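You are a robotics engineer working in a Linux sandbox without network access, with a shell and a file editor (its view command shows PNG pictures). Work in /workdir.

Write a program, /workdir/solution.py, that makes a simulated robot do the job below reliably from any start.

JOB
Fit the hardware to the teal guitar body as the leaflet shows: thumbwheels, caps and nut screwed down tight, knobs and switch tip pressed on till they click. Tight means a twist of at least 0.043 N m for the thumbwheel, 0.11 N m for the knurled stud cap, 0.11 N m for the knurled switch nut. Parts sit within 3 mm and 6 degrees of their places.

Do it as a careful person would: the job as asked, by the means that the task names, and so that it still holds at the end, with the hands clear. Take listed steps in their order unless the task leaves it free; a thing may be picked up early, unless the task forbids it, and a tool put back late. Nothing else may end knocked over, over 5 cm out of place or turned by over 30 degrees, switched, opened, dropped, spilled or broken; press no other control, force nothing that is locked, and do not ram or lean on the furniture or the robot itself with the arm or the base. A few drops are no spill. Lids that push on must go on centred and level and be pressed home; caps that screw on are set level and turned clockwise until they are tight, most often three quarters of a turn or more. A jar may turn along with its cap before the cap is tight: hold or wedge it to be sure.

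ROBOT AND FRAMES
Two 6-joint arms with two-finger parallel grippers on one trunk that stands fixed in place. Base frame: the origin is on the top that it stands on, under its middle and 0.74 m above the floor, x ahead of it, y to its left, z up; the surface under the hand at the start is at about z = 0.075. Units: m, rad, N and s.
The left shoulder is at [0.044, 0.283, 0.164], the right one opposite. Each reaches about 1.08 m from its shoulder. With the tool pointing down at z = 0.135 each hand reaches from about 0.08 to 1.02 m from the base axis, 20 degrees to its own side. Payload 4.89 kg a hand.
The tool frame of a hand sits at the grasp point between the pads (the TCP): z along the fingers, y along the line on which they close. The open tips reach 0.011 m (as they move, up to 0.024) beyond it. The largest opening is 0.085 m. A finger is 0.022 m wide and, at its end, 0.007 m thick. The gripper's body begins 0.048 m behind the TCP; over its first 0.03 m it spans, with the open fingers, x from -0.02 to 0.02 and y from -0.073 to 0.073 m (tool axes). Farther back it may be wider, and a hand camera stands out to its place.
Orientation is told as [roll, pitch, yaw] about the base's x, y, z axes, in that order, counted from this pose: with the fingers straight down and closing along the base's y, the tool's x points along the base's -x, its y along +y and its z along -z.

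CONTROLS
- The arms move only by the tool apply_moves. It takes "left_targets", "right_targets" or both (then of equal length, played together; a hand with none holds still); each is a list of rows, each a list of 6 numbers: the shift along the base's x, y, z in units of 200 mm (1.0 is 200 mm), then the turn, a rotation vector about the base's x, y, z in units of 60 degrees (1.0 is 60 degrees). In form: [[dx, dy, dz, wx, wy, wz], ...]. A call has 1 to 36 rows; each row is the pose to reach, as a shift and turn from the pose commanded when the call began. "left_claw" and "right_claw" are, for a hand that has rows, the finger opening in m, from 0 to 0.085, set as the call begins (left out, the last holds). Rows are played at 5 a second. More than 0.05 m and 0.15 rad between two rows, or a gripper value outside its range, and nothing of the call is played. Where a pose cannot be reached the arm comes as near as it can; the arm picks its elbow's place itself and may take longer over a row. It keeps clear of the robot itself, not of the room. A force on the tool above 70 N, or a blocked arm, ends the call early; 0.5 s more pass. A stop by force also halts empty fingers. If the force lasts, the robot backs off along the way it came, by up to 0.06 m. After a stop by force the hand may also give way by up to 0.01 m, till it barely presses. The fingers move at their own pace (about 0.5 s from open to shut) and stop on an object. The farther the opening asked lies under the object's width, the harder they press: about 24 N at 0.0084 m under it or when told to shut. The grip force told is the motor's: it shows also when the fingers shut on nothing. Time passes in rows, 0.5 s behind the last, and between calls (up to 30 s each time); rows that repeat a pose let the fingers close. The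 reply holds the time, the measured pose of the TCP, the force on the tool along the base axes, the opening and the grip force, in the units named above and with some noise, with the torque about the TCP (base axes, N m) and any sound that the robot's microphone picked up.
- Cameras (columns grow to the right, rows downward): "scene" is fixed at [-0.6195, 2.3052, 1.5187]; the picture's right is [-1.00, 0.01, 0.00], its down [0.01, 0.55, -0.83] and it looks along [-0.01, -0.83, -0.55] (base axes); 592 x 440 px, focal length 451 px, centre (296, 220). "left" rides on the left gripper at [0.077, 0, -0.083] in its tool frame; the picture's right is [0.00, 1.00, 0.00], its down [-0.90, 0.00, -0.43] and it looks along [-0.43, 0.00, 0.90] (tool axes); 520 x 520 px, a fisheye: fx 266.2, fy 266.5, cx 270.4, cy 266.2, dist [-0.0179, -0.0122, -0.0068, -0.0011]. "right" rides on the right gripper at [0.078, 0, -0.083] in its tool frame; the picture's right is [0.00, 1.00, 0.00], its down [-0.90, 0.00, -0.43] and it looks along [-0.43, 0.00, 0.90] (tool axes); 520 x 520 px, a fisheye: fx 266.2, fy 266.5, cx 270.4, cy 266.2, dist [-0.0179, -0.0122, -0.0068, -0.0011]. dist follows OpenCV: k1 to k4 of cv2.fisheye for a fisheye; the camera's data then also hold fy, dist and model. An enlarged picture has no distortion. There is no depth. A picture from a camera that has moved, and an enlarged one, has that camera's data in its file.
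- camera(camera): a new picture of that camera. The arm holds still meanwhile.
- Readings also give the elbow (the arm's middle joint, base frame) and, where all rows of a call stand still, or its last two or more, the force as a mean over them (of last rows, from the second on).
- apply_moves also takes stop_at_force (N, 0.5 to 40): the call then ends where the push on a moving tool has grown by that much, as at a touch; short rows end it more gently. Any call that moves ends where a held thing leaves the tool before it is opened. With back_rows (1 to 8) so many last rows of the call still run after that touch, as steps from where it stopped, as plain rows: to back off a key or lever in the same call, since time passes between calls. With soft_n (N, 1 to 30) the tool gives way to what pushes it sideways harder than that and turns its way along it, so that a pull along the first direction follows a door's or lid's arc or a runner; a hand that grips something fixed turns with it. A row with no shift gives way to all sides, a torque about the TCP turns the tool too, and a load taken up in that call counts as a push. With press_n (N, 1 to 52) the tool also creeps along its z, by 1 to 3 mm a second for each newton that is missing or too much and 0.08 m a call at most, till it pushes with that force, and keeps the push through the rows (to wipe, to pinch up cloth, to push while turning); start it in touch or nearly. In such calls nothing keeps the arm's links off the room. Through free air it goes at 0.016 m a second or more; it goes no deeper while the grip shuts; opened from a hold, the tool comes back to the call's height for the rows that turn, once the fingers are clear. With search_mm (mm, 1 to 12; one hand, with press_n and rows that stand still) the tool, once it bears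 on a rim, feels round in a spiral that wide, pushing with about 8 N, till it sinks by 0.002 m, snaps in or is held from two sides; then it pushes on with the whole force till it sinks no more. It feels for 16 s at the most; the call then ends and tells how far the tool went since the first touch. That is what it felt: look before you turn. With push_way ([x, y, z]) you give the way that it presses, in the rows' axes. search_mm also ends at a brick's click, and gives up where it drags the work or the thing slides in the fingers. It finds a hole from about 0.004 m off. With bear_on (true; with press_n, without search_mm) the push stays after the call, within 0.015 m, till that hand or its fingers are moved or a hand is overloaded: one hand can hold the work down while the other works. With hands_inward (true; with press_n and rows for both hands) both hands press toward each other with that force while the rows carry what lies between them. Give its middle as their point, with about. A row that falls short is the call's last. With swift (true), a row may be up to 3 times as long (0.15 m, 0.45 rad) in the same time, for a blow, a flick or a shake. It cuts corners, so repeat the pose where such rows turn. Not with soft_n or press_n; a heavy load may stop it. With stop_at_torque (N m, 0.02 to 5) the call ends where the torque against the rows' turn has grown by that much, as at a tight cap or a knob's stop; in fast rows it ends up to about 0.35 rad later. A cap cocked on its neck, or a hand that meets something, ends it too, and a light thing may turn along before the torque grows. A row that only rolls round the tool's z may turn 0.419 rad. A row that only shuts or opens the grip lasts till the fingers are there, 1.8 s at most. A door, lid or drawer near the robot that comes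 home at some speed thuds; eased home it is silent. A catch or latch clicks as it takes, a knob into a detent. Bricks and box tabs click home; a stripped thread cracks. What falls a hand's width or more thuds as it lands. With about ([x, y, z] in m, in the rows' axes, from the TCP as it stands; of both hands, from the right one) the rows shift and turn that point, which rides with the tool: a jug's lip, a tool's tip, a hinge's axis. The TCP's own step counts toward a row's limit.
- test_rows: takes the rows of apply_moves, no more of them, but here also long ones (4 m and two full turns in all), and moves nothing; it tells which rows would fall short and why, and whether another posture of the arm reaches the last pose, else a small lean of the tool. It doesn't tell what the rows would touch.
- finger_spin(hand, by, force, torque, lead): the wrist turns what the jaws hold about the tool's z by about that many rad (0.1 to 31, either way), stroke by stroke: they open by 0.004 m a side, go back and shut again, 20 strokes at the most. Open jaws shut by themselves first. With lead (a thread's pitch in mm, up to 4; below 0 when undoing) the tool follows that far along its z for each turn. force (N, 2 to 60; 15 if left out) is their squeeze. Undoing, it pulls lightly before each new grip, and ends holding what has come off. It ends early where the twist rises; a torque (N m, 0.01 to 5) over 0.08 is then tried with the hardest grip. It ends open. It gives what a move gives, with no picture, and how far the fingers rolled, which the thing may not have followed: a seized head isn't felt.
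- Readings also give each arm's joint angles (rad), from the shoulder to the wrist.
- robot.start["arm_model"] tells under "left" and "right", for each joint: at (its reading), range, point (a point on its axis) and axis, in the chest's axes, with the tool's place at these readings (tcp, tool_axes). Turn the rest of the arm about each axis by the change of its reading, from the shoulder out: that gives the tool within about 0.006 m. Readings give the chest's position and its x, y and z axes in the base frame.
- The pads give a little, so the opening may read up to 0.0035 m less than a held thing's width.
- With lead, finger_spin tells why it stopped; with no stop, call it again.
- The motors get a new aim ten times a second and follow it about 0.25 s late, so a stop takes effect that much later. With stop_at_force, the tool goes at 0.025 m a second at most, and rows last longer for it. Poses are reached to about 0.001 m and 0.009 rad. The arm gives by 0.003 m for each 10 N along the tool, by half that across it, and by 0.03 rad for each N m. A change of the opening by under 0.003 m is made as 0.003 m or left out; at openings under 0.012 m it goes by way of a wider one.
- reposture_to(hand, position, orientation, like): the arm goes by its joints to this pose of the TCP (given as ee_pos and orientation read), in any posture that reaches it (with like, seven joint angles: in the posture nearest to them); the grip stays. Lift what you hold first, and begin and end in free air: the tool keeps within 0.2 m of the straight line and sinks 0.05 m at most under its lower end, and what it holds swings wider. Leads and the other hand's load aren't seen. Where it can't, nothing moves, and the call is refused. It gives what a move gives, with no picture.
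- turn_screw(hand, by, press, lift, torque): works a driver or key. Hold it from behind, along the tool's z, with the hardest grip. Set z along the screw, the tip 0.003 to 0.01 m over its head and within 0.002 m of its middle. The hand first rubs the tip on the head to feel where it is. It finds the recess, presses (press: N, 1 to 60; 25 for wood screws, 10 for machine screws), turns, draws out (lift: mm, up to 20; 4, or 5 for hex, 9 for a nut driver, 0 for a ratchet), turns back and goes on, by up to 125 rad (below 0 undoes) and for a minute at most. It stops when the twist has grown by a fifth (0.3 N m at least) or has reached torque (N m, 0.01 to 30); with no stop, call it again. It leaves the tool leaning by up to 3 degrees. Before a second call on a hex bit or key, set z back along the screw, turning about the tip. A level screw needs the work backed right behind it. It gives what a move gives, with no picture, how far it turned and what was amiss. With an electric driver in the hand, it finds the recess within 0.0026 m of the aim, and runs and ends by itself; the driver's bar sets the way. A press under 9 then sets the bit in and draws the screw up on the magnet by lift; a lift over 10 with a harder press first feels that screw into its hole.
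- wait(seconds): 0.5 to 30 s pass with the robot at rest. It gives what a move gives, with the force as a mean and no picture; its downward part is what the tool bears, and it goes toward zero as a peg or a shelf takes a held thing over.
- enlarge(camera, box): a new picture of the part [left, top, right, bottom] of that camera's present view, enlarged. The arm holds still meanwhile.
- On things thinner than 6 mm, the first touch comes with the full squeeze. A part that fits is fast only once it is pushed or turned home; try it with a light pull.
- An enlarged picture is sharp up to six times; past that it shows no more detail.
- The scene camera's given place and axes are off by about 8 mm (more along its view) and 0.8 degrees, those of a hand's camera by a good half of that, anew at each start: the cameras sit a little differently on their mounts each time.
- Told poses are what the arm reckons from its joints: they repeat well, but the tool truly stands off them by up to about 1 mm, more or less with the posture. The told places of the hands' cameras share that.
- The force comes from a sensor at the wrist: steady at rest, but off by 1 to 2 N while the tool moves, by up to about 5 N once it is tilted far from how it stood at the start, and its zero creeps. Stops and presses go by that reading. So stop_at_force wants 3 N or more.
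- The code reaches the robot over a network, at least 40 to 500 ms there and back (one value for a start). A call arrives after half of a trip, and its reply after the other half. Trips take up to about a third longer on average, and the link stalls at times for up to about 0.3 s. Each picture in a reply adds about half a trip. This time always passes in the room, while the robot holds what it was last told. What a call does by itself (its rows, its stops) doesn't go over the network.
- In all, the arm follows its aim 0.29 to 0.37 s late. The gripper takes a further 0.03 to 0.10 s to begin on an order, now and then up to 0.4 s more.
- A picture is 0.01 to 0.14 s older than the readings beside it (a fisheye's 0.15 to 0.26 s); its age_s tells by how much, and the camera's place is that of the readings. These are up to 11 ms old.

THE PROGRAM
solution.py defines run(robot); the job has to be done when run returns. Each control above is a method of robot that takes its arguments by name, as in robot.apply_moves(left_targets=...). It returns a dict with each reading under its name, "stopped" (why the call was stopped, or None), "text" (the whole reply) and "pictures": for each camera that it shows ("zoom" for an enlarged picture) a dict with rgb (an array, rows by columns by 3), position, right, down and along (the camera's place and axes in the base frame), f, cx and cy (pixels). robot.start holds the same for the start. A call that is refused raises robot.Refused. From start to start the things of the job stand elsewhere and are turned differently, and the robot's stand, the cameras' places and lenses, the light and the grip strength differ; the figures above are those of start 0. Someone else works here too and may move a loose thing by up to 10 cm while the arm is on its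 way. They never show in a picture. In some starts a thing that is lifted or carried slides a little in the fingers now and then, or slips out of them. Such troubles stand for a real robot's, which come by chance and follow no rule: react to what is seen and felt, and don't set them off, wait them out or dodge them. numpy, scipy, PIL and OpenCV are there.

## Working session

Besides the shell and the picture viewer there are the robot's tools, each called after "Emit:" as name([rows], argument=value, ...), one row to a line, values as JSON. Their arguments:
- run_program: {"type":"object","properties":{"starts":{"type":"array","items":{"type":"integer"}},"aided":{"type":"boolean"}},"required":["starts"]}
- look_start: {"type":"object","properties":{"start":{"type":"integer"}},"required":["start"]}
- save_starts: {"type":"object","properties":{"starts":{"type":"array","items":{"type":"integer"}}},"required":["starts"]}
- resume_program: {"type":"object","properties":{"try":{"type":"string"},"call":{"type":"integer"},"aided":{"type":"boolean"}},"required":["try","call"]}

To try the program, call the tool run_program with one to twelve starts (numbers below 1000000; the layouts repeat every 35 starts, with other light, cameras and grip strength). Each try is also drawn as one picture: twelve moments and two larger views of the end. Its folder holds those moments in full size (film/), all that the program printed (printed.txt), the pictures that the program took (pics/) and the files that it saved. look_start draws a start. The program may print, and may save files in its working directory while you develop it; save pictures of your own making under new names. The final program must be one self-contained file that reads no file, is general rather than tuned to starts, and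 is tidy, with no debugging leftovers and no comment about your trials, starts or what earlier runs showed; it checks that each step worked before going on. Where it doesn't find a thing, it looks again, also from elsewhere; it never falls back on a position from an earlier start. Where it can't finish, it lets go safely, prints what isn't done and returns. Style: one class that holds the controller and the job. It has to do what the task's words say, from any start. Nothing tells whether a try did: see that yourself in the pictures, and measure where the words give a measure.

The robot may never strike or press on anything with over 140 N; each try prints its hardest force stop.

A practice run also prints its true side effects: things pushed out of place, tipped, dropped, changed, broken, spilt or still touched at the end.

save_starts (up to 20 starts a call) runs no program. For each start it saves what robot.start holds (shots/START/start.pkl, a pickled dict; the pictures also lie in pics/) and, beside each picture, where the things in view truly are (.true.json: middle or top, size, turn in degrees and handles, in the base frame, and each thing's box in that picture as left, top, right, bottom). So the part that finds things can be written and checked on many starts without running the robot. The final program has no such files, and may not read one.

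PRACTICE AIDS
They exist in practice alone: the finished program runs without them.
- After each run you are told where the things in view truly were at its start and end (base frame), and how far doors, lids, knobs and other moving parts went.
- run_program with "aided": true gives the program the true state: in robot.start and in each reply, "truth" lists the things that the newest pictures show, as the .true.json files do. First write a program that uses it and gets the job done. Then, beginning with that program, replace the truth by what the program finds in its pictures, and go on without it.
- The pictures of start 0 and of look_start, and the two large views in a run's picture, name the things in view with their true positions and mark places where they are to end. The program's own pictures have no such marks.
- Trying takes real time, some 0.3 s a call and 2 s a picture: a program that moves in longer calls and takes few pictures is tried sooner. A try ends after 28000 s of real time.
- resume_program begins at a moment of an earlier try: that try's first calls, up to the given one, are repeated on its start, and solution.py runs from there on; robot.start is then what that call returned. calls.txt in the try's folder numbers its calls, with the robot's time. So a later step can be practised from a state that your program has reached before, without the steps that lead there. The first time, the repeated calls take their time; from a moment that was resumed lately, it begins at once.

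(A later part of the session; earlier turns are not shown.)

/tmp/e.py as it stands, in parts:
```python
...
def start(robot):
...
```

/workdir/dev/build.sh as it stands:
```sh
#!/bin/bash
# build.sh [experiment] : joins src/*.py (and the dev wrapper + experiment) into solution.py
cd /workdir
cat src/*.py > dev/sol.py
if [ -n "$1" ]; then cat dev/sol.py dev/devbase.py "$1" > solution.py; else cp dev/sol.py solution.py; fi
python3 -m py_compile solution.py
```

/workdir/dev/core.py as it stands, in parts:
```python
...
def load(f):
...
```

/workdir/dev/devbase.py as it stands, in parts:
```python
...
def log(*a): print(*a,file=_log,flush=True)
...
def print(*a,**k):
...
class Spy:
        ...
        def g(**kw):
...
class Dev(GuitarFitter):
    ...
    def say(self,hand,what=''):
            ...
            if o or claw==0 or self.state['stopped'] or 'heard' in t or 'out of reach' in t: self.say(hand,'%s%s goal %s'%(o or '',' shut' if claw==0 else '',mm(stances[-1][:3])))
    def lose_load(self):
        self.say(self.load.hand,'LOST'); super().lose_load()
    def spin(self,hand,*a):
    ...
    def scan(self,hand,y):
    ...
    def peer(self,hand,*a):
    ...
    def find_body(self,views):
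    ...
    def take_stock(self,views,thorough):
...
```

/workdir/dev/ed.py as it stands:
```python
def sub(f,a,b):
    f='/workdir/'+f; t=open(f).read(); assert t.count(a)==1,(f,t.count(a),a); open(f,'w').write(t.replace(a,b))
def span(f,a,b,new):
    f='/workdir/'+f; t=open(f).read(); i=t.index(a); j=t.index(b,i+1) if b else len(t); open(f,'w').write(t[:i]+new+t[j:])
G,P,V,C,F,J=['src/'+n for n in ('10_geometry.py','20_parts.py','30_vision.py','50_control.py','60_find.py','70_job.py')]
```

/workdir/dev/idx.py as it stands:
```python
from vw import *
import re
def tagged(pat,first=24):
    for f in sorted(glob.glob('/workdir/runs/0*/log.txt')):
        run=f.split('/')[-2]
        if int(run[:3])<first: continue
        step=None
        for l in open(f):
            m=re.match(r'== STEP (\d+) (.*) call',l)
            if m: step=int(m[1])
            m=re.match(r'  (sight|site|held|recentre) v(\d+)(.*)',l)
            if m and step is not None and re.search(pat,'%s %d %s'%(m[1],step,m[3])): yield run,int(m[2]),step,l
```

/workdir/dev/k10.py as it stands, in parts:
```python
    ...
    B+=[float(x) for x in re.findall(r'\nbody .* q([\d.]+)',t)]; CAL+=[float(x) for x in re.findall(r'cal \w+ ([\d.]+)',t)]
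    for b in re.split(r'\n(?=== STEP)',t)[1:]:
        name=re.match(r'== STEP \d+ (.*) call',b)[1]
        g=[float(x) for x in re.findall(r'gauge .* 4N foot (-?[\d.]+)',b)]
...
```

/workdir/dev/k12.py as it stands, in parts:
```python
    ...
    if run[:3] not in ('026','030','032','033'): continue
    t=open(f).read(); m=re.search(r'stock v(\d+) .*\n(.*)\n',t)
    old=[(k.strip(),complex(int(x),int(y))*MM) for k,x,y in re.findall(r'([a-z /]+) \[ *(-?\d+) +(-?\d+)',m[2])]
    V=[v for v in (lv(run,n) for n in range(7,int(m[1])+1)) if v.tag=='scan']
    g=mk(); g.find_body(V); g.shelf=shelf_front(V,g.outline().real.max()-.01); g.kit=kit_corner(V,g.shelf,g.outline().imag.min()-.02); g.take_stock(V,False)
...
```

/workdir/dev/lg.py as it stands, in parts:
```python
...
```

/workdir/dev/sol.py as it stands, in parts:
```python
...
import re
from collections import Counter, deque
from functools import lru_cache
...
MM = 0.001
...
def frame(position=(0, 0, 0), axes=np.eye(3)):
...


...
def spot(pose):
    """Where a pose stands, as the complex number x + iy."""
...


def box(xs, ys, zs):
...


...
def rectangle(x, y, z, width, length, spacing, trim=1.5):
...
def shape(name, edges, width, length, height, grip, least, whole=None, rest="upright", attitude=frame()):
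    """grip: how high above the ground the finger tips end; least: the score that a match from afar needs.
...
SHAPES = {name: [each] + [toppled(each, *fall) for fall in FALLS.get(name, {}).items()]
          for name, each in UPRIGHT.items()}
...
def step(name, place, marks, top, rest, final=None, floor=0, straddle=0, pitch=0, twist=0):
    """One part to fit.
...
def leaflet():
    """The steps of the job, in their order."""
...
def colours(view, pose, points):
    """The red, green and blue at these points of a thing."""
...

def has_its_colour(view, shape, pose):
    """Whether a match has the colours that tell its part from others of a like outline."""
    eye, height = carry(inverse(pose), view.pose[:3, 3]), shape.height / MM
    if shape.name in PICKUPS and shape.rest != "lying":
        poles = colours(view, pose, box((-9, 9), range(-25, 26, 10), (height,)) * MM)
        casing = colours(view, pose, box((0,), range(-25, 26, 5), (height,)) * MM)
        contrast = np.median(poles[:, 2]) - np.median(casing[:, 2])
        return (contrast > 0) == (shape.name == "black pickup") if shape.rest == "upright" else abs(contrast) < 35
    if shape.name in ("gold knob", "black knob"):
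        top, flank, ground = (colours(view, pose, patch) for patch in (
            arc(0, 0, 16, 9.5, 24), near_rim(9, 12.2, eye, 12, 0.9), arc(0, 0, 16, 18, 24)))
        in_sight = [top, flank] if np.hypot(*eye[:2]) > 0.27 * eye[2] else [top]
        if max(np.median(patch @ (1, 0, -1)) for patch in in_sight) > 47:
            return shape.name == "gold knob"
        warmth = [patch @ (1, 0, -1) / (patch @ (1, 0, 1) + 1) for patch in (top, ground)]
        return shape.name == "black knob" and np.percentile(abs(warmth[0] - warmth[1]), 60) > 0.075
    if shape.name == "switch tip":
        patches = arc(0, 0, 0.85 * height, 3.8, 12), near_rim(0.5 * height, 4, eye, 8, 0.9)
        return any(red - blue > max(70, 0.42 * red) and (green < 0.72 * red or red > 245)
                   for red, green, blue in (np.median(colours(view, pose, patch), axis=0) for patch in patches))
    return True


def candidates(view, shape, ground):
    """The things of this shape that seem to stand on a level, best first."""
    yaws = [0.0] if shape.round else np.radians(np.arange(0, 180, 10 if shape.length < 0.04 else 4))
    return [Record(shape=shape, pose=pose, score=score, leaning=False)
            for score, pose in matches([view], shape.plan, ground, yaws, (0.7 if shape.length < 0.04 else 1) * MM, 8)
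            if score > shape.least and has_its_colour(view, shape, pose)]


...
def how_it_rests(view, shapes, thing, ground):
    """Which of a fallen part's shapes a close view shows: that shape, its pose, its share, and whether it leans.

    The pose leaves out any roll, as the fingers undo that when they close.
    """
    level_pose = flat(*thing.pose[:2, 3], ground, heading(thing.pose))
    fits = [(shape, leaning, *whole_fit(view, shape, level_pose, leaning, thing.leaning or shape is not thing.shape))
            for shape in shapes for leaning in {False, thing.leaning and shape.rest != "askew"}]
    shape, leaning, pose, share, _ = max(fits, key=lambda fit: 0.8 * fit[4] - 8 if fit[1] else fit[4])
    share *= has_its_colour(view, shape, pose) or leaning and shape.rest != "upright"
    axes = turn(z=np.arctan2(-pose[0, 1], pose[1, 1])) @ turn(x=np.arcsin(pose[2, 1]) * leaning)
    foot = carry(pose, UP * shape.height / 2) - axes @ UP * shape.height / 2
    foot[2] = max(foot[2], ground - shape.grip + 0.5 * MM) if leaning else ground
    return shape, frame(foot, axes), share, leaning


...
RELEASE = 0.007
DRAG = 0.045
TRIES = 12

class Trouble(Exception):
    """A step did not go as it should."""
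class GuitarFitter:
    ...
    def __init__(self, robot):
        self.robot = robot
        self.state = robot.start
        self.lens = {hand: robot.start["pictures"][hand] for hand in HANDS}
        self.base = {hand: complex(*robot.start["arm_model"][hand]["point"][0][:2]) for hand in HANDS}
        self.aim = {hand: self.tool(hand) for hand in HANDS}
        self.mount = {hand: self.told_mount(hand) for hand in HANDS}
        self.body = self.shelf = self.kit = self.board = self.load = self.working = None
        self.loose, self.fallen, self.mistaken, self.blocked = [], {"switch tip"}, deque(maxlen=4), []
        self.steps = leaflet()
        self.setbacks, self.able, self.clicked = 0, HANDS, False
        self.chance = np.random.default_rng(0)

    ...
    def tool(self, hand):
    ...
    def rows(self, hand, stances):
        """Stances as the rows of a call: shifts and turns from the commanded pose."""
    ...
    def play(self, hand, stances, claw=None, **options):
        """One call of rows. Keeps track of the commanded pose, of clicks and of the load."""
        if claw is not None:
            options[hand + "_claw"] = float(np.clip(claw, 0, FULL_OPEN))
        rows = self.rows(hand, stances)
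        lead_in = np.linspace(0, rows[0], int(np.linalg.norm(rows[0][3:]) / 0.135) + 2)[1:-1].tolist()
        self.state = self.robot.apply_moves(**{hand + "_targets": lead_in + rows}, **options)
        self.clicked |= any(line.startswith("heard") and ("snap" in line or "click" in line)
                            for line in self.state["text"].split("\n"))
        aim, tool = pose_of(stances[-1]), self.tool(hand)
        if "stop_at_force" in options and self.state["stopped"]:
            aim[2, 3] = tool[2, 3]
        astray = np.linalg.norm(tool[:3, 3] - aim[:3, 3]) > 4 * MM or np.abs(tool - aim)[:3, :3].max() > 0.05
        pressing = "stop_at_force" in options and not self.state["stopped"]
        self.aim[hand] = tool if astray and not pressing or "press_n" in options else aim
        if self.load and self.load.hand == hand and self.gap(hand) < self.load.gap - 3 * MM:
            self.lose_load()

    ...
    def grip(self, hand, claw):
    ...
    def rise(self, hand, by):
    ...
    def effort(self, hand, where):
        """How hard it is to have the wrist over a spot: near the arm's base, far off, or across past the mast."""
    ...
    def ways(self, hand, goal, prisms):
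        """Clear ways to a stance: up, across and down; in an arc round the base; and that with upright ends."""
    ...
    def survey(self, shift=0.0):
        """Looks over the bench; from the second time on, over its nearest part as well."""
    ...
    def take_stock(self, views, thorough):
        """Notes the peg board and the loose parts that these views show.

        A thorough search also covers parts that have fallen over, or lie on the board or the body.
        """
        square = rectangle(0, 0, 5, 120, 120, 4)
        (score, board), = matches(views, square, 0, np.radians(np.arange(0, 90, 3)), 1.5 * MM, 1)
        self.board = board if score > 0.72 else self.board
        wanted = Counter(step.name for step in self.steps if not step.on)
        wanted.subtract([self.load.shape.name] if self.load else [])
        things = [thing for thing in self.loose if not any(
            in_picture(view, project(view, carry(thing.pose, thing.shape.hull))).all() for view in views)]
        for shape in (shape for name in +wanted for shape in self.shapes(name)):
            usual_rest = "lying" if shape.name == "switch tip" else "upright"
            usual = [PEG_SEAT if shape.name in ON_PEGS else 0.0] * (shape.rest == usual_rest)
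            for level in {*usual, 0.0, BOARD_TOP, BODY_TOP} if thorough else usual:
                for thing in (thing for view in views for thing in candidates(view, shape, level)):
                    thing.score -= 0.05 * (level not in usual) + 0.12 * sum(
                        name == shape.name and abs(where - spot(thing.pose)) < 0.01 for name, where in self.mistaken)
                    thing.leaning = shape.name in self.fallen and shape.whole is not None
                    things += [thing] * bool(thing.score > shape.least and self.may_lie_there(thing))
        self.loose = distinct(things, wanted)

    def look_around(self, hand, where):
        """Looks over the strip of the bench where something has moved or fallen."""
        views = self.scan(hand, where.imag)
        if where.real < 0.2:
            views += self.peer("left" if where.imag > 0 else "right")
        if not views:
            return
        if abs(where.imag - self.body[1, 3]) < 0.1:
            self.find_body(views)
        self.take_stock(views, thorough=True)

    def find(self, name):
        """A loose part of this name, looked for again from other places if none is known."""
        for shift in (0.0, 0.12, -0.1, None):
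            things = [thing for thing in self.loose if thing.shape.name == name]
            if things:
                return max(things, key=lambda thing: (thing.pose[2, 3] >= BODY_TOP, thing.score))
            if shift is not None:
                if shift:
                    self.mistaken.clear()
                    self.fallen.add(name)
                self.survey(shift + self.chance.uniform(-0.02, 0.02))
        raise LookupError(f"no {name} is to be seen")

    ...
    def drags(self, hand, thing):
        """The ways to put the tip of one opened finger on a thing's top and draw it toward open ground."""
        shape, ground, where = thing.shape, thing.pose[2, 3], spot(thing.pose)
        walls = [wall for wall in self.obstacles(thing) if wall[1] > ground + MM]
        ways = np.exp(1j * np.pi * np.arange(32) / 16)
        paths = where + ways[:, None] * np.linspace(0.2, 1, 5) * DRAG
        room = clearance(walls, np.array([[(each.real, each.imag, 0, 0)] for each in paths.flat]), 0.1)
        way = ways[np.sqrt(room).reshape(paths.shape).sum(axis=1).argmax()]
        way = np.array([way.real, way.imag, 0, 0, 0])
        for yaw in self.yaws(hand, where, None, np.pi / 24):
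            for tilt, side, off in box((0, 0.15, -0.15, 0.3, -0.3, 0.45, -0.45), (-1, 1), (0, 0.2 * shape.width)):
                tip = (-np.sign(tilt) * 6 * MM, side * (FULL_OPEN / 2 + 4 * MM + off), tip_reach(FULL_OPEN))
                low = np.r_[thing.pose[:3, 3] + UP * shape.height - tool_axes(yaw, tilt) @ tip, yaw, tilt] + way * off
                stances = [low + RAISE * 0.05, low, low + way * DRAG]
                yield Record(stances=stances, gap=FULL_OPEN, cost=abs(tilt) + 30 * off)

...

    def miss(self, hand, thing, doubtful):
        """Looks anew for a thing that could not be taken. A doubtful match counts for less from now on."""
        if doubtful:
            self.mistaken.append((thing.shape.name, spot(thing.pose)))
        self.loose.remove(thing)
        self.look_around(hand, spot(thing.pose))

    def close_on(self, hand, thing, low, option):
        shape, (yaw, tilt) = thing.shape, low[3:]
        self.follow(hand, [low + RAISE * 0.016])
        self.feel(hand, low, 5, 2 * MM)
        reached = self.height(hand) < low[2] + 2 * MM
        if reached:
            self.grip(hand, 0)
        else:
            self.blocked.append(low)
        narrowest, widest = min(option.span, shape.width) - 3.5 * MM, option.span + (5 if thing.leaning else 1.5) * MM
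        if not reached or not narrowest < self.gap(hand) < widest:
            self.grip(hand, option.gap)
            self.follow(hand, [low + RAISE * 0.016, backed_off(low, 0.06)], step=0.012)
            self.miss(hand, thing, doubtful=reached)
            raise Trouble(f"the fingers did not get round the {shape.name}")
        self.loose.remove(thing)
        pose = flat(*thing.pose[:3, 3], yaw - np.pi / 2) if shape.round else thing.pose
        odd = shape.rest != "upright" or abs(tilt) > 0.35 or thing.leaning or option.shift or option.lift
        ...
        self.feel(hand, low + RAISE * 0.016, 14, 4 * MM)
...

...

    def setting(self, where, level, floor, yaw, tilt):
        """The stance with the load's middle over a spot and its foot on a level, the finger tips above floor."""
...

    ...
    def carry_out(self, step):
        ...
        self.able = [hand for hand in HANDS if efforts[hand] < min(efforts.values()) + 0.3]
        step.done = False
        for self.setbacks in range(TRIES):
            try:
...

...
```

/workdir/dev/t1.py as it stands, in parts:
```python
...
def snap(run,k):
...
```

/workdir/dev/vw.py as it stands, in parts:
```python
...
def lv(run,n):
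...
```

View /workdir/pics/m.png

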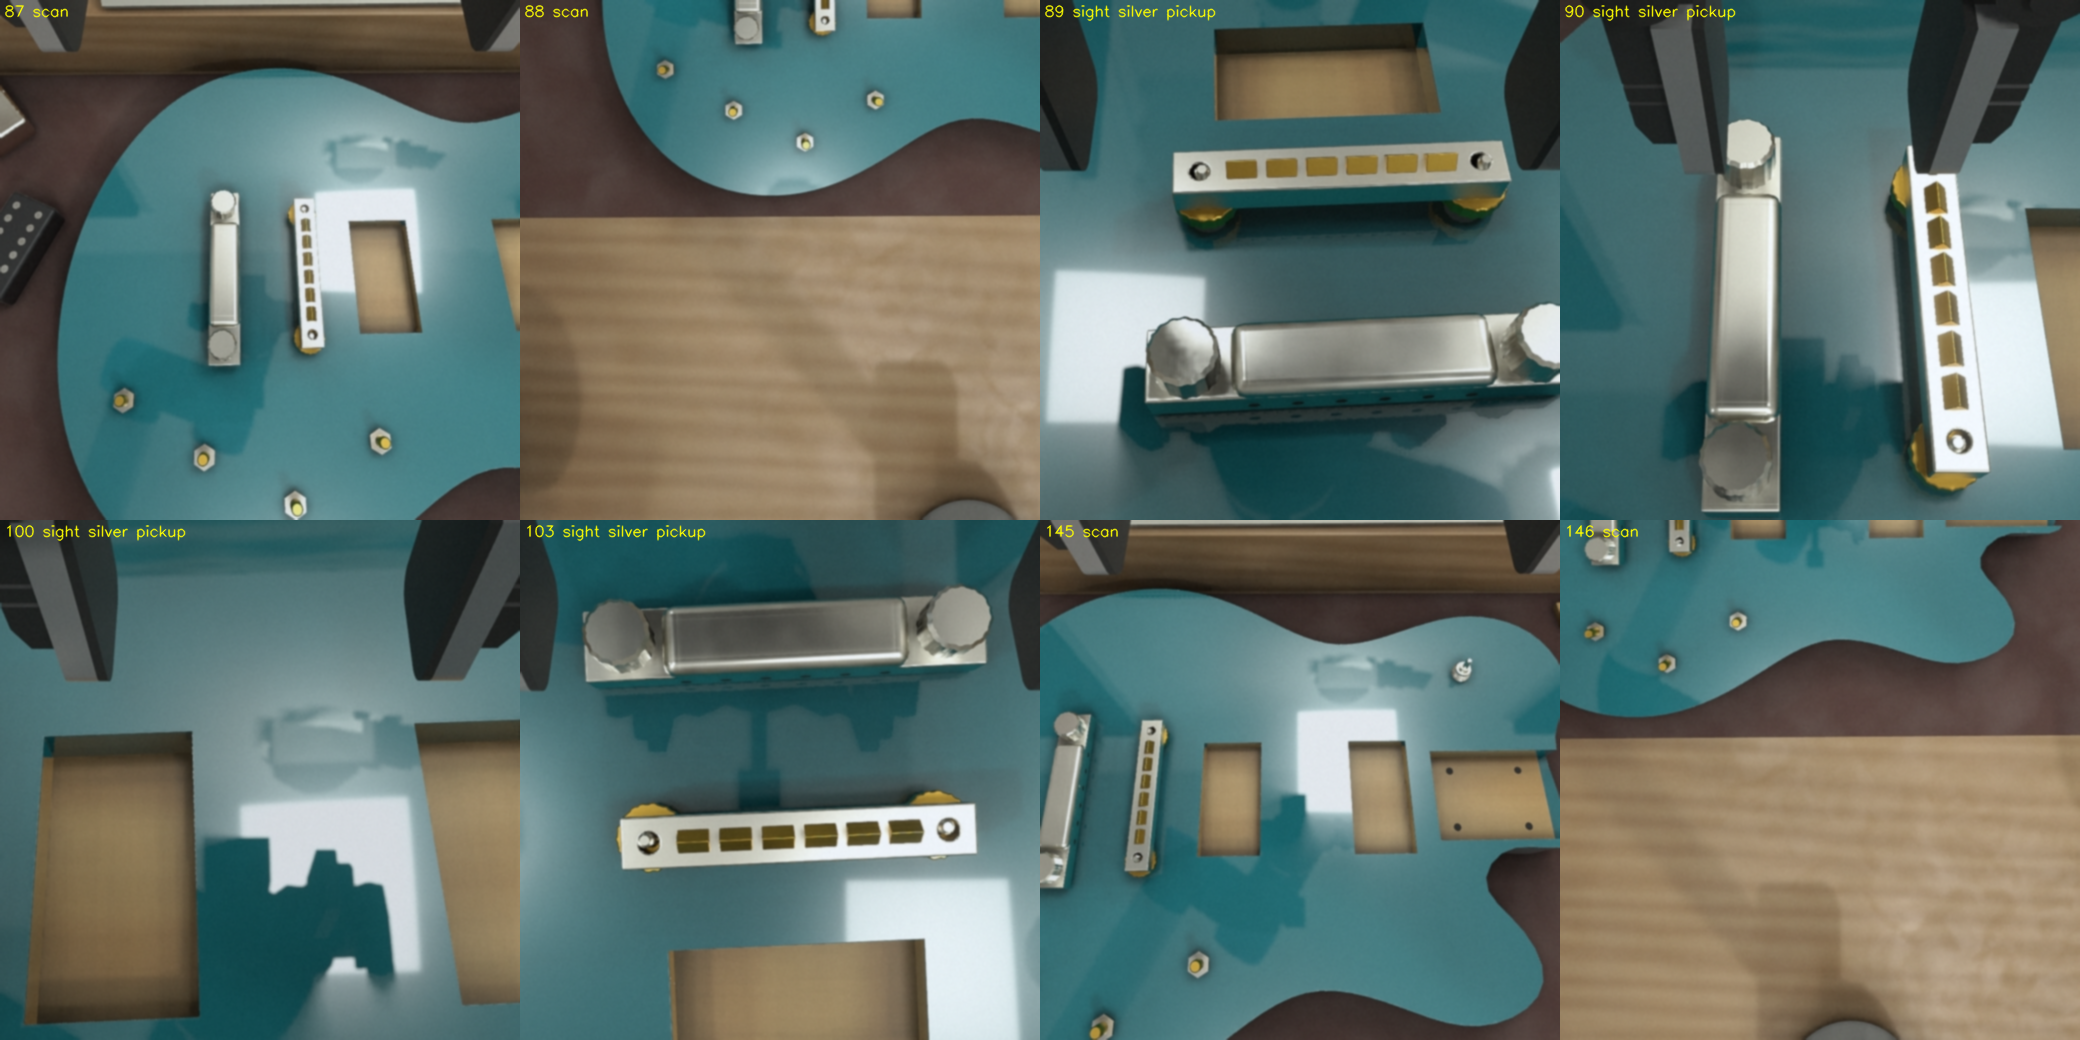

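```bash
cd /workdir/dev; cat > k14.py <<'EOF'
from idx import *
import collections
def face(shape):
    s=0.92 if shape.hollow or shape.name=='pickup ring' and shape.rest=='flipped' else 0.6
    return rectangle(0,0,shape.height/MM,s*shape.width/MM,s*shape.length/MM,3)
D=collections.defaultdict(list)
for run,n,k,l in tagged(r'^sight \d+ +(tailp|saddle|silver|black p|pickup).* True'):
    m=re.search(r'v\d+ (.*) (upright|lying|flipped|aside|askew)(\*?) True \[(.*?)\] r\[(.*?)\].* q \[(.*)\]',l)
    sh=[s for s in SHAPES[m[1]] if s.rest==m[2]][0]
    P=frame(np.array(m[4].split(),float)*MM,Rotation.from_euler('xyz',np.array(m[5].split(),float),degrees=True).as_matrix())
    if P[2,3]<.03 and run[:3] in ('028',) and n%4: continue
    v=lv(run,n); c=colours(v,P,face(sh)); r,g,b=c.T
    teal=(g-r>0.12*g+8)
    q=max(float(x.strip(" '")) for x in m[6].split(','))
    key='FALSE' if run=='034_start84' and n>88 else ('on body ' if P[2,3]>.03 else '')+m[1]
    D[key].append((round(float(teal.mean()),2),round(float(np.percentile((g-r)/(g+20),75)),2),q,run[:3]+run[9:],n,m[2]+m[3]))
for k,v in D.items():
    v=sorted(v); print(k,len(v),[x[0] for x in v] if k=='FALSE' else v[-6:])
    if k=='FALSE': print([x[1] for x in v])
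EOF
time python k14.py
```

```text
tailpiece 113 [(0.0, 0.03, 0.95, '0289', 180, 'lying'), (0.0, 0.03, 0.99, '03340', 36, 'upright'), (0.0, 0.03, 1.0, '0286', 32, 'lying'), (0.0, 0.03, 1.0, '03342', 37, 'upright'), (0.0, 0.05, 1.0, '03342', 39, 'upright'), (0.07, 0.07, 0.94, '0289', 184, 'lying')]
saddle bridge 98 [(0.0, 0.02, 0.98, '03484', 41, 'upright'), (0.0, 0.02, 0.99, '0286', 40, 'upright'), (0.0, 0.03, 0.72, '03484', 54, 'flipped'), (0.0, 0.03, 0.96, '03484', 55, 'askew'), (0.0, 0.03, 0.98, '03342', 44, 'upright'), (0.0, 0.03, 0.99, '03484', 56, 'askew')]
silver pickup 28 [(0.0, -0.0, 1.0, '02612', 66, 'upright'), (0.0, 0.0, 1.0, '0309', 71, 'upright'), (0.0, 0.01, 1.0, '0246', 64, 'upright'), (0.0, 0.01, 1.0, '032105', 68, 'upright'), (0.0, 0.02, 1.0, '03340', 66, 'upright'), (0.0, 0.03, 1.0, '03342', 69, 'upright')]
black pickup 46 [(0.0, 0.03, 1.0, '03239', 70, 'upright'), (0.0, 0.03, 1.0, '03340', 71, 'upright'), (0.0, 0.04, 1.0, '032105', 75, 'upright'), (0.0, 0.06, 1.0, '03342', 74, 'upright'), (0.0, 0.06, 1.0, '03342', 78, 'upright'), (0.0, 0.06, 1.0, '03342', 79, 'upright')]
pickup ring 69 [(0.0, 0.0, 1.0, '0309', 81, 'upright'), (0.0, -0.0, 1.0, '0309', 88, 'upright'), (0.0, 0.0, 1.0, '03340', 76, 'upright'), (0.0, 0.0, 1.0, '03340', 81, 'upright'), (0.0, -0.0, 1.0, '03342', 84, 'upright'), (0.0, 0.0, 1.0, '03342', 89, 'upright')]
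on body pickup ring 15 [(0.0, 0.0, 0.68, '0289', 462, 'lying*'), (0.0, 0.0, 0.76, '0299', 54, 'upright'), (0.17, -0.01, 0.76, '02917', 70, 'flipped'), (0.17, 0.01, 0.73, '02917', 72, 'flipped'), (0.18, 0.01, 0.77, '02917', 71, 'upright'), (0.41, 0.28, 0.76, '02812', 166, 'lying*')]
on body tailpiece 3 [(0.0, -0.12, 0.86, '0289', 328, 'lying*'), (0.0, -0.12, 0.88, '0289', 326, 'lying*'), (0.21, -0.05, 0.77, '0289', 327, 'lying*')]
on body saddle bridge 6 [(0.0, -0.07, 0.8, '0289', 369, 'aside*'), (0.0, -0.06, 0.68, '0289', 370, 'aside'), (0.43, 0.38, 1.0, '03484', 48, 'askew'), (0.43, 0.41, 0.99, '03484', 52, 'askew'), (0.43, 0.45, 0.99, '03484', 51, 'askew'), (0.43, 0.46, 1.0, '03484', 47, 'askew')]
FALSE 27 [0.21, 0.26, 0.33, 0.34, 0.37, 0.42, 0.42, 0.47, 0.47, 0.61, 0.66, 0.71, 0.76, 0.83, 0.86, 0.89, 0.92, 0.95, 0.95, 1.0, 1.0, 1.0, 1.0, 1.0, 1.0, 1.0, 1.0]
[0.15, 0.15, 0.17, 0.16, 0.18, 0.2, 0.2, 0.23, 0.23, 0.19, 0.19, 0.22, 0.29, 0.29, 0.29, 0.21, 0.21, 0.34, 0.6, 0.22, 0.26, 0.31, 0.37, 0.38, 0.52, 0.52, 0.57]
real	0m2.274s
user	0m0.939s
sys	0m0.150s
```

```bash
cd /workdir/dev; python lg.py 034_start50 0,3 saddle | grep -vE "^body|spin|recentre|\{5\}|\{14\}|\{4\}" | head -70
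```

```text
== STEP 0 thumbwheel call 63 t77
 go right [457.1 -257.1 40.6] y-0.00 t0.00 gap 30 room 14.2 tests 1 
 sight v17 thumbwheel upright True [457.6 -257.1 17.4] d [0.5 0.] q ['0.98']
 shut goal [457.6 -257.1 40.6] c72 t103 [457.6 -257.1 40.9] F [0.2, 0.0, 0.7] gap 17.1 g26 | 
 held v18 [-0.2 0 23.5] d [0.1 0.2 -0.] q0.94
 go right [311.9 165.6 74.5] y0.95 t0.00 gap 25 room 8.5 tests 1 
 held v19 [-0.3 0 23.5] d [0 0 -0.] q0.98
 site v20 [313.2 166.1 42.] r[0 0 -90.1] d [1.1 0.4] coarse [1.1 0.4] q0.98
 held v21 [-0.1 0 23.5] d [0 -0.2 -0.] q0.96
 go right [313.2 166.1 80.2] y0.95 t0.00 gap 25 room 8.6 tests 1 
 gauge thumbwheel 4N foot 8.4
 gauge thumbwheel 4N foot 6.5
 gauge thumbwheel 4N foot 4.6
 gauge thumbwheel 4N foot 4.4
 gauge thumbwheel 4N foot 4.2
== STEP 3 saddle bridge call 272 t830
 go left NONE tests 60 ["left hand would fall short: row 9, 10, 11 (row 9: the arm would meet the robot's body; short by 0.024 m and 0.0 rad; no clear posture reaches the last pose from here; it does with the t
 go left NONE tests 60 ["left hand would fall short: row 9, 10, 11 (row 9: the arm would meet the robot's body; short by 0.024 m and 0.0 rad; no clear posture reaches the last pose from here; it does with the t
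 go right NONE tests 1 
 go right NONE tests 0 
 go left [56.8 218. 25.4] y-0.73 t0.45 gap 85 room 30.0 tests 8 ["left hand would fall short: row 8, 9, 10, 11, 12, 13, 14, 15, 16, 17, 18, 19 (row 8: the arm would meet the robot's body; short by 0.026 m and 0
 sight v46 saddle bridge upright True [132.2 270.4 0.] r[0 0 100.7] d [2.2 1.] q ['1.00']
 {3.5} goal [100.6 236.2 21.4] c410 t896 [100.2 235.9 25.1] F [-2.5, -3.1, 0.3] gap 85.1 g0 | STOP 14 (left)
 {'press_n': 4, 'push_way': [0, 0, -1]} goal [59.1 219. 25.1] c411 t901 [59.3 218.7 24.3] F [-0.4, -1.4, 5.4] gap 85.1 g0 | 
 peer left () v49
stock v49 
    ['    saddle bridge [ 89 253   0] 0.83']
>>> Trying again: there is no room for the fingers round the saddle bridge.
 go left NONE tests 56 ["left hand would fall short: row 11, 12, 13, 14, 15 (row 11: the arm would meet the robot's body; short by 0.01 m and 0.07 rad; no clear posture reaches the last pose from here; it does 
 go left NONE tests 61 ["left hand would fall short: row 11, 12, 13, 14, 15 (row 11: the arm would meet the robot's body; short by 0.01 m and 0.07 rad; no clear posture reaches the last pose from here; it does 
 go right NONE tests 1 
 go right NONE tests 0 
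 go left [8.1 224.2 25.4] y-0.89 t0.45 gap 85 room 30.0 tests 5 ["left hand would fall short: row 7, 8, 9, 10, 11, 12, 13, 14, 15, 16, 17, 18, 19, 20 (row 7: the arm would meet the robot's body; short by 0.017 
 sight v50 saddle bridge upright True [92.6 253.5 0.] r[0 0 100.9] d [3. 0.4] q ['1.00']
 {3.5} goal [56.1 224.6 21.4] c556 t1010 [55.4 224.6 26.] F [-2.9, -2.8, 0.4] gap 85.1 g0 | STOP 12 (left)
 {'press_n': 4, 'push_way': [0, 0, -1]} goal [11.1 224.6 26.] c557 t1015 [10.9 224.4 25.6] F [-0.9, -3.2, 3.5] gap 85.1 g0 | 
 peer left () v53
stock v53 
    [' saddle bridge [ 48 253   0] 0.72']
>>> Trying again: there is no room for the fingers round the saddle bridge.
 go left [7.8 246.8 27.7] y0.17 t-0.60 gap 25 room 24.3 tests 11 ["left hand would fall short: row 9, 10, 11, 12, 13, 14, 15 (row 9: the arm would meet the robot's body; short by 0.007 m and 0.052 rad; no clear
 sight v54 saddle bridge upright True [49.3 254. 0.] r[0 0 101.] d [1.2 0.2] q ['0.99']
 shut goal [9.2 246.3 27.7] c589 t1071 [8.3 246.2 26.4] F [1.9, 2.5, 1.9] gap 13.3 g26 | 
 held v55 [-20.8 -0.2 46.] d [-0.2 -1.4 0.1] r[0 0 -0.5] q0.92
 put_down
 go left [87.7 162.1 26.7] y0.19 t-0.60 gap 20 room 30.0 tests 3 ["left hand would fall short: row 11, 12, 13, 14, 15, 16, 17, 18, 19, 20, 21, 22, 23, 24, 25, 26, 27, 28, 29, 30 (row 11: the arm can't take that
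 {3.5} goal [87.7 162.1 24.7] c599 t1091 [87.1 162.1 26.4] F [1.9, 1.9, 0.7] gap 12.9 g26 | STOP 18 (left)
 go left [130 170.1 25.7] y0.19 t0.00 gap 25 room 14.2 tests 1 
 sight v56 saddle bridge upright True [127.2 169.9 0.] r[0 0 100.7] d [-2.8 -0.2] q ['1.00']
 shut goal [127.2 169.9 25.7] c609 t1108 [126.3 169.9 25.8] F [-0.3, 0.5, 1.1] gap 12.9 g26 | 
 held v57 [-1.5 -0.1 25.8] d [0 -0.6 -0.] r[0 0 0.1] q0.94
 go left [347.5 165.2 77.] y-0.00 t0.00 gap 20 room 13.0 tests 1 
 held v58 [-1.2 0 25.8] d [0.1 0.3 -0.] r[-0.5 0 -0.1] q0.94
 site v59 [349.1 165.3 42.] r[0 0 -89.8] d [0.1 0.2] coarse [0.1 0.1] q0.88
 {'press_n': 7, 'search_mm': 3, 'push_way': [0, 0, -1]} goal [347.6 165.4 87.8] c620 t1126 [347.6 165.9 76.8] F [0.1, 0.6, 0.9] gap 12.9 g26 | the left tool went since the first touch: [0.001, -0.0005, -0.0109]
 held v60 [-1.2 0 25.8] d [0 0.3 0.] r[-0.6 0 -0.] q0.96
 go left [349.1 165.3 88.4] y0.00 t0.00 gap 20 room 23.8 tests 1 
 shut goal [349.1 165.3 103.5] c627 t1136 [349.2 165. 103.8] F [-0.3, 0.7, 0.9] gap 0.0 g20 | 
 gauge saddle bridge 4N foot 8.6
== STEP 3 saddle bridge call 1258 t2758
 go left [348.5 166.4 88.4] y0.01 t0.00 gap 20 room 19.2 tests 1 
 shut goal [348.5 166.4 103.5] c1262 t2764 [348.2 166.6 103.3] F [-0.6, 0.7, 1.8] gap 0.0 g21 | 
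 gauge saddle bridge 4N foot 8.1c
```

```bash
cd /workdir/dev; python - <<'EOF'
from ed import *
sub(V,'''def has_its_colour(view, shape, pose):''','''def shows_teal(view, shape, pose):
    """Whether the body's colour shows where a long part's top would be, so that no part is there."""
    if not shape.whole or shape.rest == "askew":
        return False
    framed = shape.name == "pickup ring" and shape.rest != "lying"
    face = box(np.linspace(-0.3, 0.3, 4), (-0.445, 0.445) if framed else np.linspace(-0.3, 0.3, 7), (1,))
    red, green, _ = colours(view, pose, face * (shape.width, shape.length, shape.height)).T
    return np.mean(red < 0.88 * green - 8) > 0.33


def has_its_colour(view, shape, pose):''')
sub(V,'''            if score > shape.least and has_its_colour(view, shape, pose)]''','''            if score > shape.least and has_its_colour(view, shape, pose) and not shows_teal(view, shape, pose)]''')
sub(V,'''    share *= has_its_colour(view, shape, pose) or leaning and shape.rest != "upright"
''','''    share *= has_its_colour(view, shape, pose) or leaning and shape.rest != "upright"
    share *= not shows_teal(view, shape, pose)
''')
span(F,'''    def look_around(self''','''    def find(self''','''    def look_around(self, hand, *places):
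        """Looks over the strips of the bench in which something has moved or fallen, from one place to another."""
        strips = np.linspace(places[0].imag, places[-1].imag, int(abs((places[-1] - places[0]).imag) / 0.25 + 1.8))
        views = [view for y in strips for view in self.scan(hand, y)]
        nearest = min(places, key=np.real)
        if nearest.real < 0.2:
            views += self.peer("left" if nearest.imag > 0 else "right")
        if not views:
            return
        if abs(strips - self.body[1, 3]).min() < 0.1:
            self.find_body(views)
        self.take_stock(views, thorough=True)

''')
sub(F,'''                    thing.score -= 0.05 * (level not in usual) + 0.12 * sum(
                        name == shape.name and abs(where - spot(thing.pose)) < 0.01 for name, where in self.mistaken)
''','''                    thing.score -= 0.05 * (level not in usual) + 0.12 * sum(
                        name == shape.name and abs(where - spot(thing.pose)) < 0.01 + 0.15 * shape.length
                        for name, where in self.mistaken)
''')
sub(C,'''self.loose, self.fallen, self.mistaken, self.blocked = [], {"switch tip"}, deque(maxlen=4), []''','''self.loose, self.fallen, self.mistaken, self.blocked = [], {"switch tip"}, [], []''')
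sub(G,'from collections import Counter, deque','from collections import Counter')
sub(C,'''        rows = self.rows(hand, stances)
        lead_in''','''        rows, start = self.rows(hand, stances), spot(self.aim[hand])
        lead_in''')
sub(C,'self.lose_load()','self.lose_load(start)')
span(J,'''    def lose_load(self''','''    def setting(self''','''    def lose_load(self, since):
        """Notes that the load has left the fingers somewhere on their way from a spot, and looks for it."""
        load, self.load = self.load, None
        self.fallen.add(load.shape.name)
        self.grip(load.hand, load.span + RELEASE)
        self.rise(load.hand, 0.02)
        self.look_around(load.hand, spot(self.tool(load.hand)), since)
        raise Trouble(f"the {load.shape.name} slipped out of the fingers")

''')
span(J,'''    def miss(self''','''    def close_on(self''','''    def miss(self, hand, thing, doubtful):
        """Looks anew for a thing that could not be taken.

        A doubtful match counts for less from now on, and after every second one the whole bench is searched.
        """
        self.loose.remove(thing)
        if doubtful:
            self.mistaken.append((thing.shape.name, spot(thing.pose)))
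        if doubtful and len(self.mistaken) % 2 == 0:
            self.survey(self.chance.uniform(-0.06, 0.06))
        else:
            self.look_around(hand, spot(thing.pose))

''')
sub(J,'''        step.done = False
''','''        step.done, self.mistaken = False, []
''')
sub(J,'''        way = ways[np.sqrt(room).reshape(paths.shape).sum(axis=1).argmax()]
''','''        efforts = np.array([self.effort(hand, end) for end in paths[:, -1]])
        way = ways[(np.sqrt(room).reshape(paths.shape).sum(axis=1) - 0.3 * efforts).argmax()]
''')
sub(J,'draw it toward open ground."""','draw it toward open, handier ground."""')
sub(C,'TRIES = 12','TRIES = 16')
sub('dev/devbase.py','''    def lose_load(self):
        self.say(self.load.hand,'LOST'); super().lose_load()''','''    def lose_load(self,since):
        self.say(self.load.hand,'LOST since %s'%np.round(since,3)); super().lose_load(since)''')
EOF
cd ..; dev/build.sh dev/none.py; grep -h -A3 "LOST" runs/02[4-9]*/log.txt runs/03*/log.txt | grep -c LOST; cd dev; python lg.py 034_start84 3 saddle | grep -vE "^body|spin|recentre|\{5\}|\{14\}|\{4\}" | head -50
```

```text
33
== STEP 3 saddle bridge call 230 t719
 go left [217.1 324.9 28.1] y-1.50 t0.45 gap 25 room 14.8 tests 1 
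 sight v41 saddle bridge upright True [217.8 329.9 0.] r[0 0 2.1] d [1. -0.2] q ['0.98']
 shut goal [217.9 324.7 28.1] c238 t731 [217.9 325. 28.2] F [1.0, -0.6, 1.2] gap 12.7 g38 | 
 held v42 [-7.6 -0.2 27.6] d [-0.3 0.3 0.] r[0 0 0.1] q0.73
 put_down
 go left [335.2 346.2 28.2] y0.04 t0.45 gap 20 room 30.0 tests 1 
 {3.5} goal [335.2 346.2 26.2] c246 t748 [335.3 345.9 28.3] F [0.2, 0.6, -0.2] gap 12.7 g38 | STOP 19 (left)
 go left [330 345.8 25.7] y0.03 t0.00 gap 25 room 30.0 tests 1 
 sight v43 saddle bridge upright True [330.3 345.7 0.] r[0 0 92.4] d [0.3 -0.1] q ['0.98']
 shut goal [330.3 345.7 25.7] c256 t763 [330.7 345.5 25.5] F [1.0, 0.2, 1.0] gap 12.7 g39 | 
 held v44 [-0.3 -0.2 25.5] d [-0.6 -0.6 0.] r[0 0 0.2] q0.89
 LOST c261 t769 [479.1 115.5 112.5] F [0.8, 0.2, 0.4] gap 0.0 g31 | STOP 9 (left hand): the held thing left the tool; the commanded pose is now the measured one
stock v46 
    ['    saddle bridge [443 197  42] 0.82']
>>> Trying again: the saddle bridge slipped out of the fingers.
 go left [446.2 196.9 69.1] y-0.10 t0.15 gap 20 room 2.6 tests 1 
 sight v47 saddle bridge askew True [443.5 198.5 42.] r[0 0 83.3] d [0.3 1.3] q ['0.60', '0.68', '0.53', '0.77', '0.72', '0.98', '0.80', '0.60', '1.00']
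 go left [422.7 201. 68.3] y-0.12 t-0.15 gap 27 room 2.6 tests 1 
 sight v48 saddle bridge askew True [443.6 198.5 42.] r[0 0 83.3] d [0.1 -0.] q ['0.45', '0.47', '0.62', '0.71', '1.00']
stock v50 
    [' saddle bridge [443 196  42] 0.74']
>>> Trying again: the fingers did not get round the saddle bridge.
 go left [446.7 196.2 69.1] y-0.10 t0.15 gap 20 room 2.6 tests 1 
 sight v51 saddle bridge askew True [443.5 198.4 42.] r[0 0 83.3] d [-0.2 1.9] q ['0.60', '0.65', '0.54', '0.84', '0.72', '0.97', '0.82', '0.70', '0.99']
 go left [412.7 202. 68.3] y-0.12 t0.15 gap 22 room 3.0 tests 1 
 sight v52 saddle bridge askew True [443.3 198.3 42.] r[0 0 83.3] d [-0.2 -0.1] q ['0.54', '0.55', '0.65', '0.77', '0.99']
 shut goal [412.4 201.9 68.3] c306 t847 [412.7 201.8 69.8] F [0.3, 0.6, 3.6] gap 13.1 g39 | 
 held v53 [-36.8 0.8 22.2] d [1.2 -2.1 0.] r[0 0 0.6] q0.38
 put_down
 go left [331.4 382.5 22.3] y1.46 t1.05 gap 22 room 25.8 tests 2 ["left hand would fall short: row 33 (row 33: the arm would meet the robot's body; short by 0.006 m and 0.0 rad; no clear posture reaches the las
 {3.5} goal [332.9 403.2 25.9] c315 t866 [333.3 403.7 27.7] F [1.8, -0.1, 1.3] gap 13.1 g39 | STOP 19 (left)
 go left [331.4 382.5 22.3] y1.46 t1.05 gap 27 room 30.0 tests 1 
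 sight v54 saddle bridge flipped True [336.8 373.5 0.] r[0 0 -4.3] d [6.8 3.] q ['0.50', '0.48', '0.72', '0.69', '0.61']
 go left [337.7 385.5 22.3] y1.50 t1.05 gap 24 room 30.0 tests 1 
 sight v55 saddle bridge askew True [333.5 372.7 0.] r[0 0 175.7] d [-3.2 -0.8] q ['0.47', '0.48', '0.68', '0.69', '0.96']
 go left [334.4 384.7 22.3] y1.50 t1.05 gap 27 room 30.0 tests 1 
 sight v56 saddle bridge askew True [333.4 372.5 0.] r[0 0 175.7] d [-0.1 -0.2] q ['0.51', '0.46', '0.75', '0.75', '0.99']
 shut goal [334.3 384.5 22.3] c334 t898 [334.4 385.4 22.] F [-1.4, 2.4, 0.4] gap 15.6 g39 | 
 held v57 [-12.9 0 21.8] d [0.3 -0.2 0.1] r[0 0 -0.6] q0.74
 put_down
 go left [346. 437.8 57.6] y2.05 t1.05 gap 22 room 30.0 tests 1 
 {3.5} goal [354. 405.6 54.8] c342 t915 [354.3 406.4 57.2] F [1.7, 0.1, 0.1] gap 15.6 g38 | STOP 18 (left)
 go left [346. 437.8 57.6] y2.05 t1.05 gap 24 room 30.0 tests 1 
 sight v58 saddle bridge lying True [353.5 422.7 0.] r[0 0 25.7] d [-1.5 2.2] q ['0.51', '0.96', '0.56', '0.64', '0.53']
 shut goal [345. 440.3 57.6] c352 t933 [345.5 440.7 57.7] F [-0.1, 2.1, 1.6] gap 13.1 g39 | 
 held v59 [-40.8 -0.4 45.3] d [0.5 -0.1 0.] r[0 0 1.2] q0.74
 put_down
 go left [372.2 359.3 27.] y0.97 t-0.51 gap 20 room 17.8 tests 1 
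 {3.5} goal [372.2 359.3 25.] c360 t951 [372.2 360 27.3] F [1.5, -0.2, 1.1] gap 12.7 g39 | STOP 19 (left)
```

```bash
cd /workdir/dev; cat > k15.py <<'EOF'
from idx import *
from t1 import mk,snap
import time
for f in sorted(glob.glob('/workdir/runs/0*/log.txt')):
    run=f.split('/')[-2]
    if int(run[:3])<26 or run[:3] in('027','028'): continue
    t=open(f).read()
    for b in re.split(r'\n(?=== STEP)',t)[1:]:
        k=int(b.split()[2]); name=leaflet()[k].name
        ev=list(re.finditer(r'stock v(\d+) .*\n(.*)\n',b))
        for m in ev[:6 if run=='034_start84' else 2]:
            if 'LOST' not in b[:m.start()] and run[:3]!='029': continue
            n=int(m[1]); V=[]
            while n>0 and lv(run,n).tag in('scan','peer') and len(V)<3: V.append(lv(run,n)); n-=1
            try: g=snap(run,k)
            except Exception: continue
            g.body=V[0].body; g.fallen.add(name)
            for s in g.steps: s.on=s.on or s.name!=name
            g.steps,keep=[s for j,s in enumerate(g.steps) if j<=k],None
            g.loose=[]; g.take_stock(V,True)
            print(run[:3]+run[9:],k,'v'+m[1],'old',[re.sub(r'\s+',' ',x).replace(name,'').strip() for x in m[2].split(';') if name in x],'new',[(x.shape.rest,(x.pose[:3,3]*1000).astype(int).tolist(),round(float(x.score),2)) for x in g.loose],flush=True)
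EOF
time python k15.py
```

```text
02617 8 v80 old ['[237 163 0] 0.88', '[420 411 0] 0.81'] new [('upright', [237, 163, 0], 0.88)]
02618 6 v90 old ['[493 349 0] 0.74'] new [('upright', [493, 349, 0], 0.74)]
02618 7 v109 old ['[596 396 0] 0.76'] new [('aside', [479, -100, 42], 0.77)]
02618 7 v113 old ['[537 370 0] 0.78'] new [('upright', [537, 370, 0], 0.78)]
02912 2 v20 old ['/aside [561 456 0] 0.85'] new [('aside', [561, 456, 0], 0.84)]
02912 3 v39 old ['[504 477 0] 0.73'] new [('upright', [504, 477, 0], 0.73)]
02912 7 v51 old ['[248 216 0] 0.77'] new [('upright', [248, 216, 0], 0.77)]
02912 9 v60 old ['[268 459 0] 0.85', '[460 21 42] 0.70'] new [('upright', [460, 21, 42], 0.7), ('lying', [459, -76, 0], 0.78)]
02917 2 v22 old ['[332 451 0] 0.83'] new [('upright', [332, 451, 0], 0.83)]
02917 3 v32 old ['[289 340 0] 0.86'] new [('upright', [289, 340, 0], 0.86)]
02917 3 v47 old ['[480 316 0] 0.79'] new [('upright', [480, 316, 0], 0.79)]
02917 9 v67 old ['[421 411 0] 0.80', '[429 0 42] 0.69'] new [('upright', [429, 0, 42], 0.69), ('lying', [617, -70, 0], 0.75)]
0296 2 v23 old ['[505 419 0] 0.85'] new [('upright', [505, 419, 0], 0.85)]
0296 3 v39 old ['[205 174 0] 0.70'] new [('upright', [204, 174, 0], 0.7)]
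0296 9 v57 old ['[318 296 0] 0.87', '[376 -43 42] 0.75'] new [('upright', [376, -43, 42], 0.75), ('lying', [543, 63, 42], 0.77)]
0299 2 v23 old ['[227 195 0] 0.90'] new [('upright', [227, 195, 0], 0.9)]
0299 3 v41 old ['[498 444 0] 0.91'] new [('upright', [498, 444, 0], 0.91)]
0299 9 v53 old ['[227 320 0] 0.86', '[428 6 42] 0.74'] new [('upright', [428, 6, 42], 0.74), ('lying', [459, -76, 0], 0.77)]
03019 2 v40 old ['[213 131 0] 0.90'] new [('upright', [213, 131, 0], 0.9)]
03019 2 v44 old ['[171 41 0] 0.90'] new [('upright', [171, 41, 0], 0.9)]
03019 7 v82 old ['[546 368 0] 0.80'] new [('upright', [546, 368, 0], 0.8)]
03019 7 v87 old ['[548 369 0] 0.76'] new [('upright', [548, 369, 0], 0.76)]
03019 11 v114 old ['[ 523 -307 17] 0.95'] new [('upright', [523, -307, 17], 0.95)]
03037 7 v75 old ['[420 375 0] 0.72'] new [('upright', [419, 375, 0], 0.72)]
03342 7 v77 old ['[393 408 0] 0.69'] new [('upright', [393, 408, 0], 0.69)]
03484 3 v46 old ['[443 197 42] 0.82'] new [('upright', [443, 197, 42], 0.82)]
03484 3 v50 old ['[443 196 42] 0.74'] new [('upright', [443, 196, 42], 0.74)]
03484 6 v88 old ['/flipped [463 138 42] 0.52'] new [('lying', [441, 85, 42], 0.75)]
03484 6 v95 old ['/flipped [459 104 42] 0.53'] new [('flipped', [459, 104, 42], 0.53)]
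03484 6 v99 old ['/flipped [465 32 42] 0.71'] new [('flipped', [465, 32, 42], 0.71)]
03484 6 v102 old ['/aside [443 127 42] 0.62'] new [('flipped', [464, 12, 42], 0.59)]
03484 6 v106 old ['/aside [454 114 42] 0.54'] new [('aside', [454, 114, 42], 0.54)]
03484 6 v111 old ['/aside [454 114 42] 0.55'] new [('aside', [454, 114, 42], 0.55)]
real	1m25.696s
user	1m23.316s
sys	0m3.009s
```

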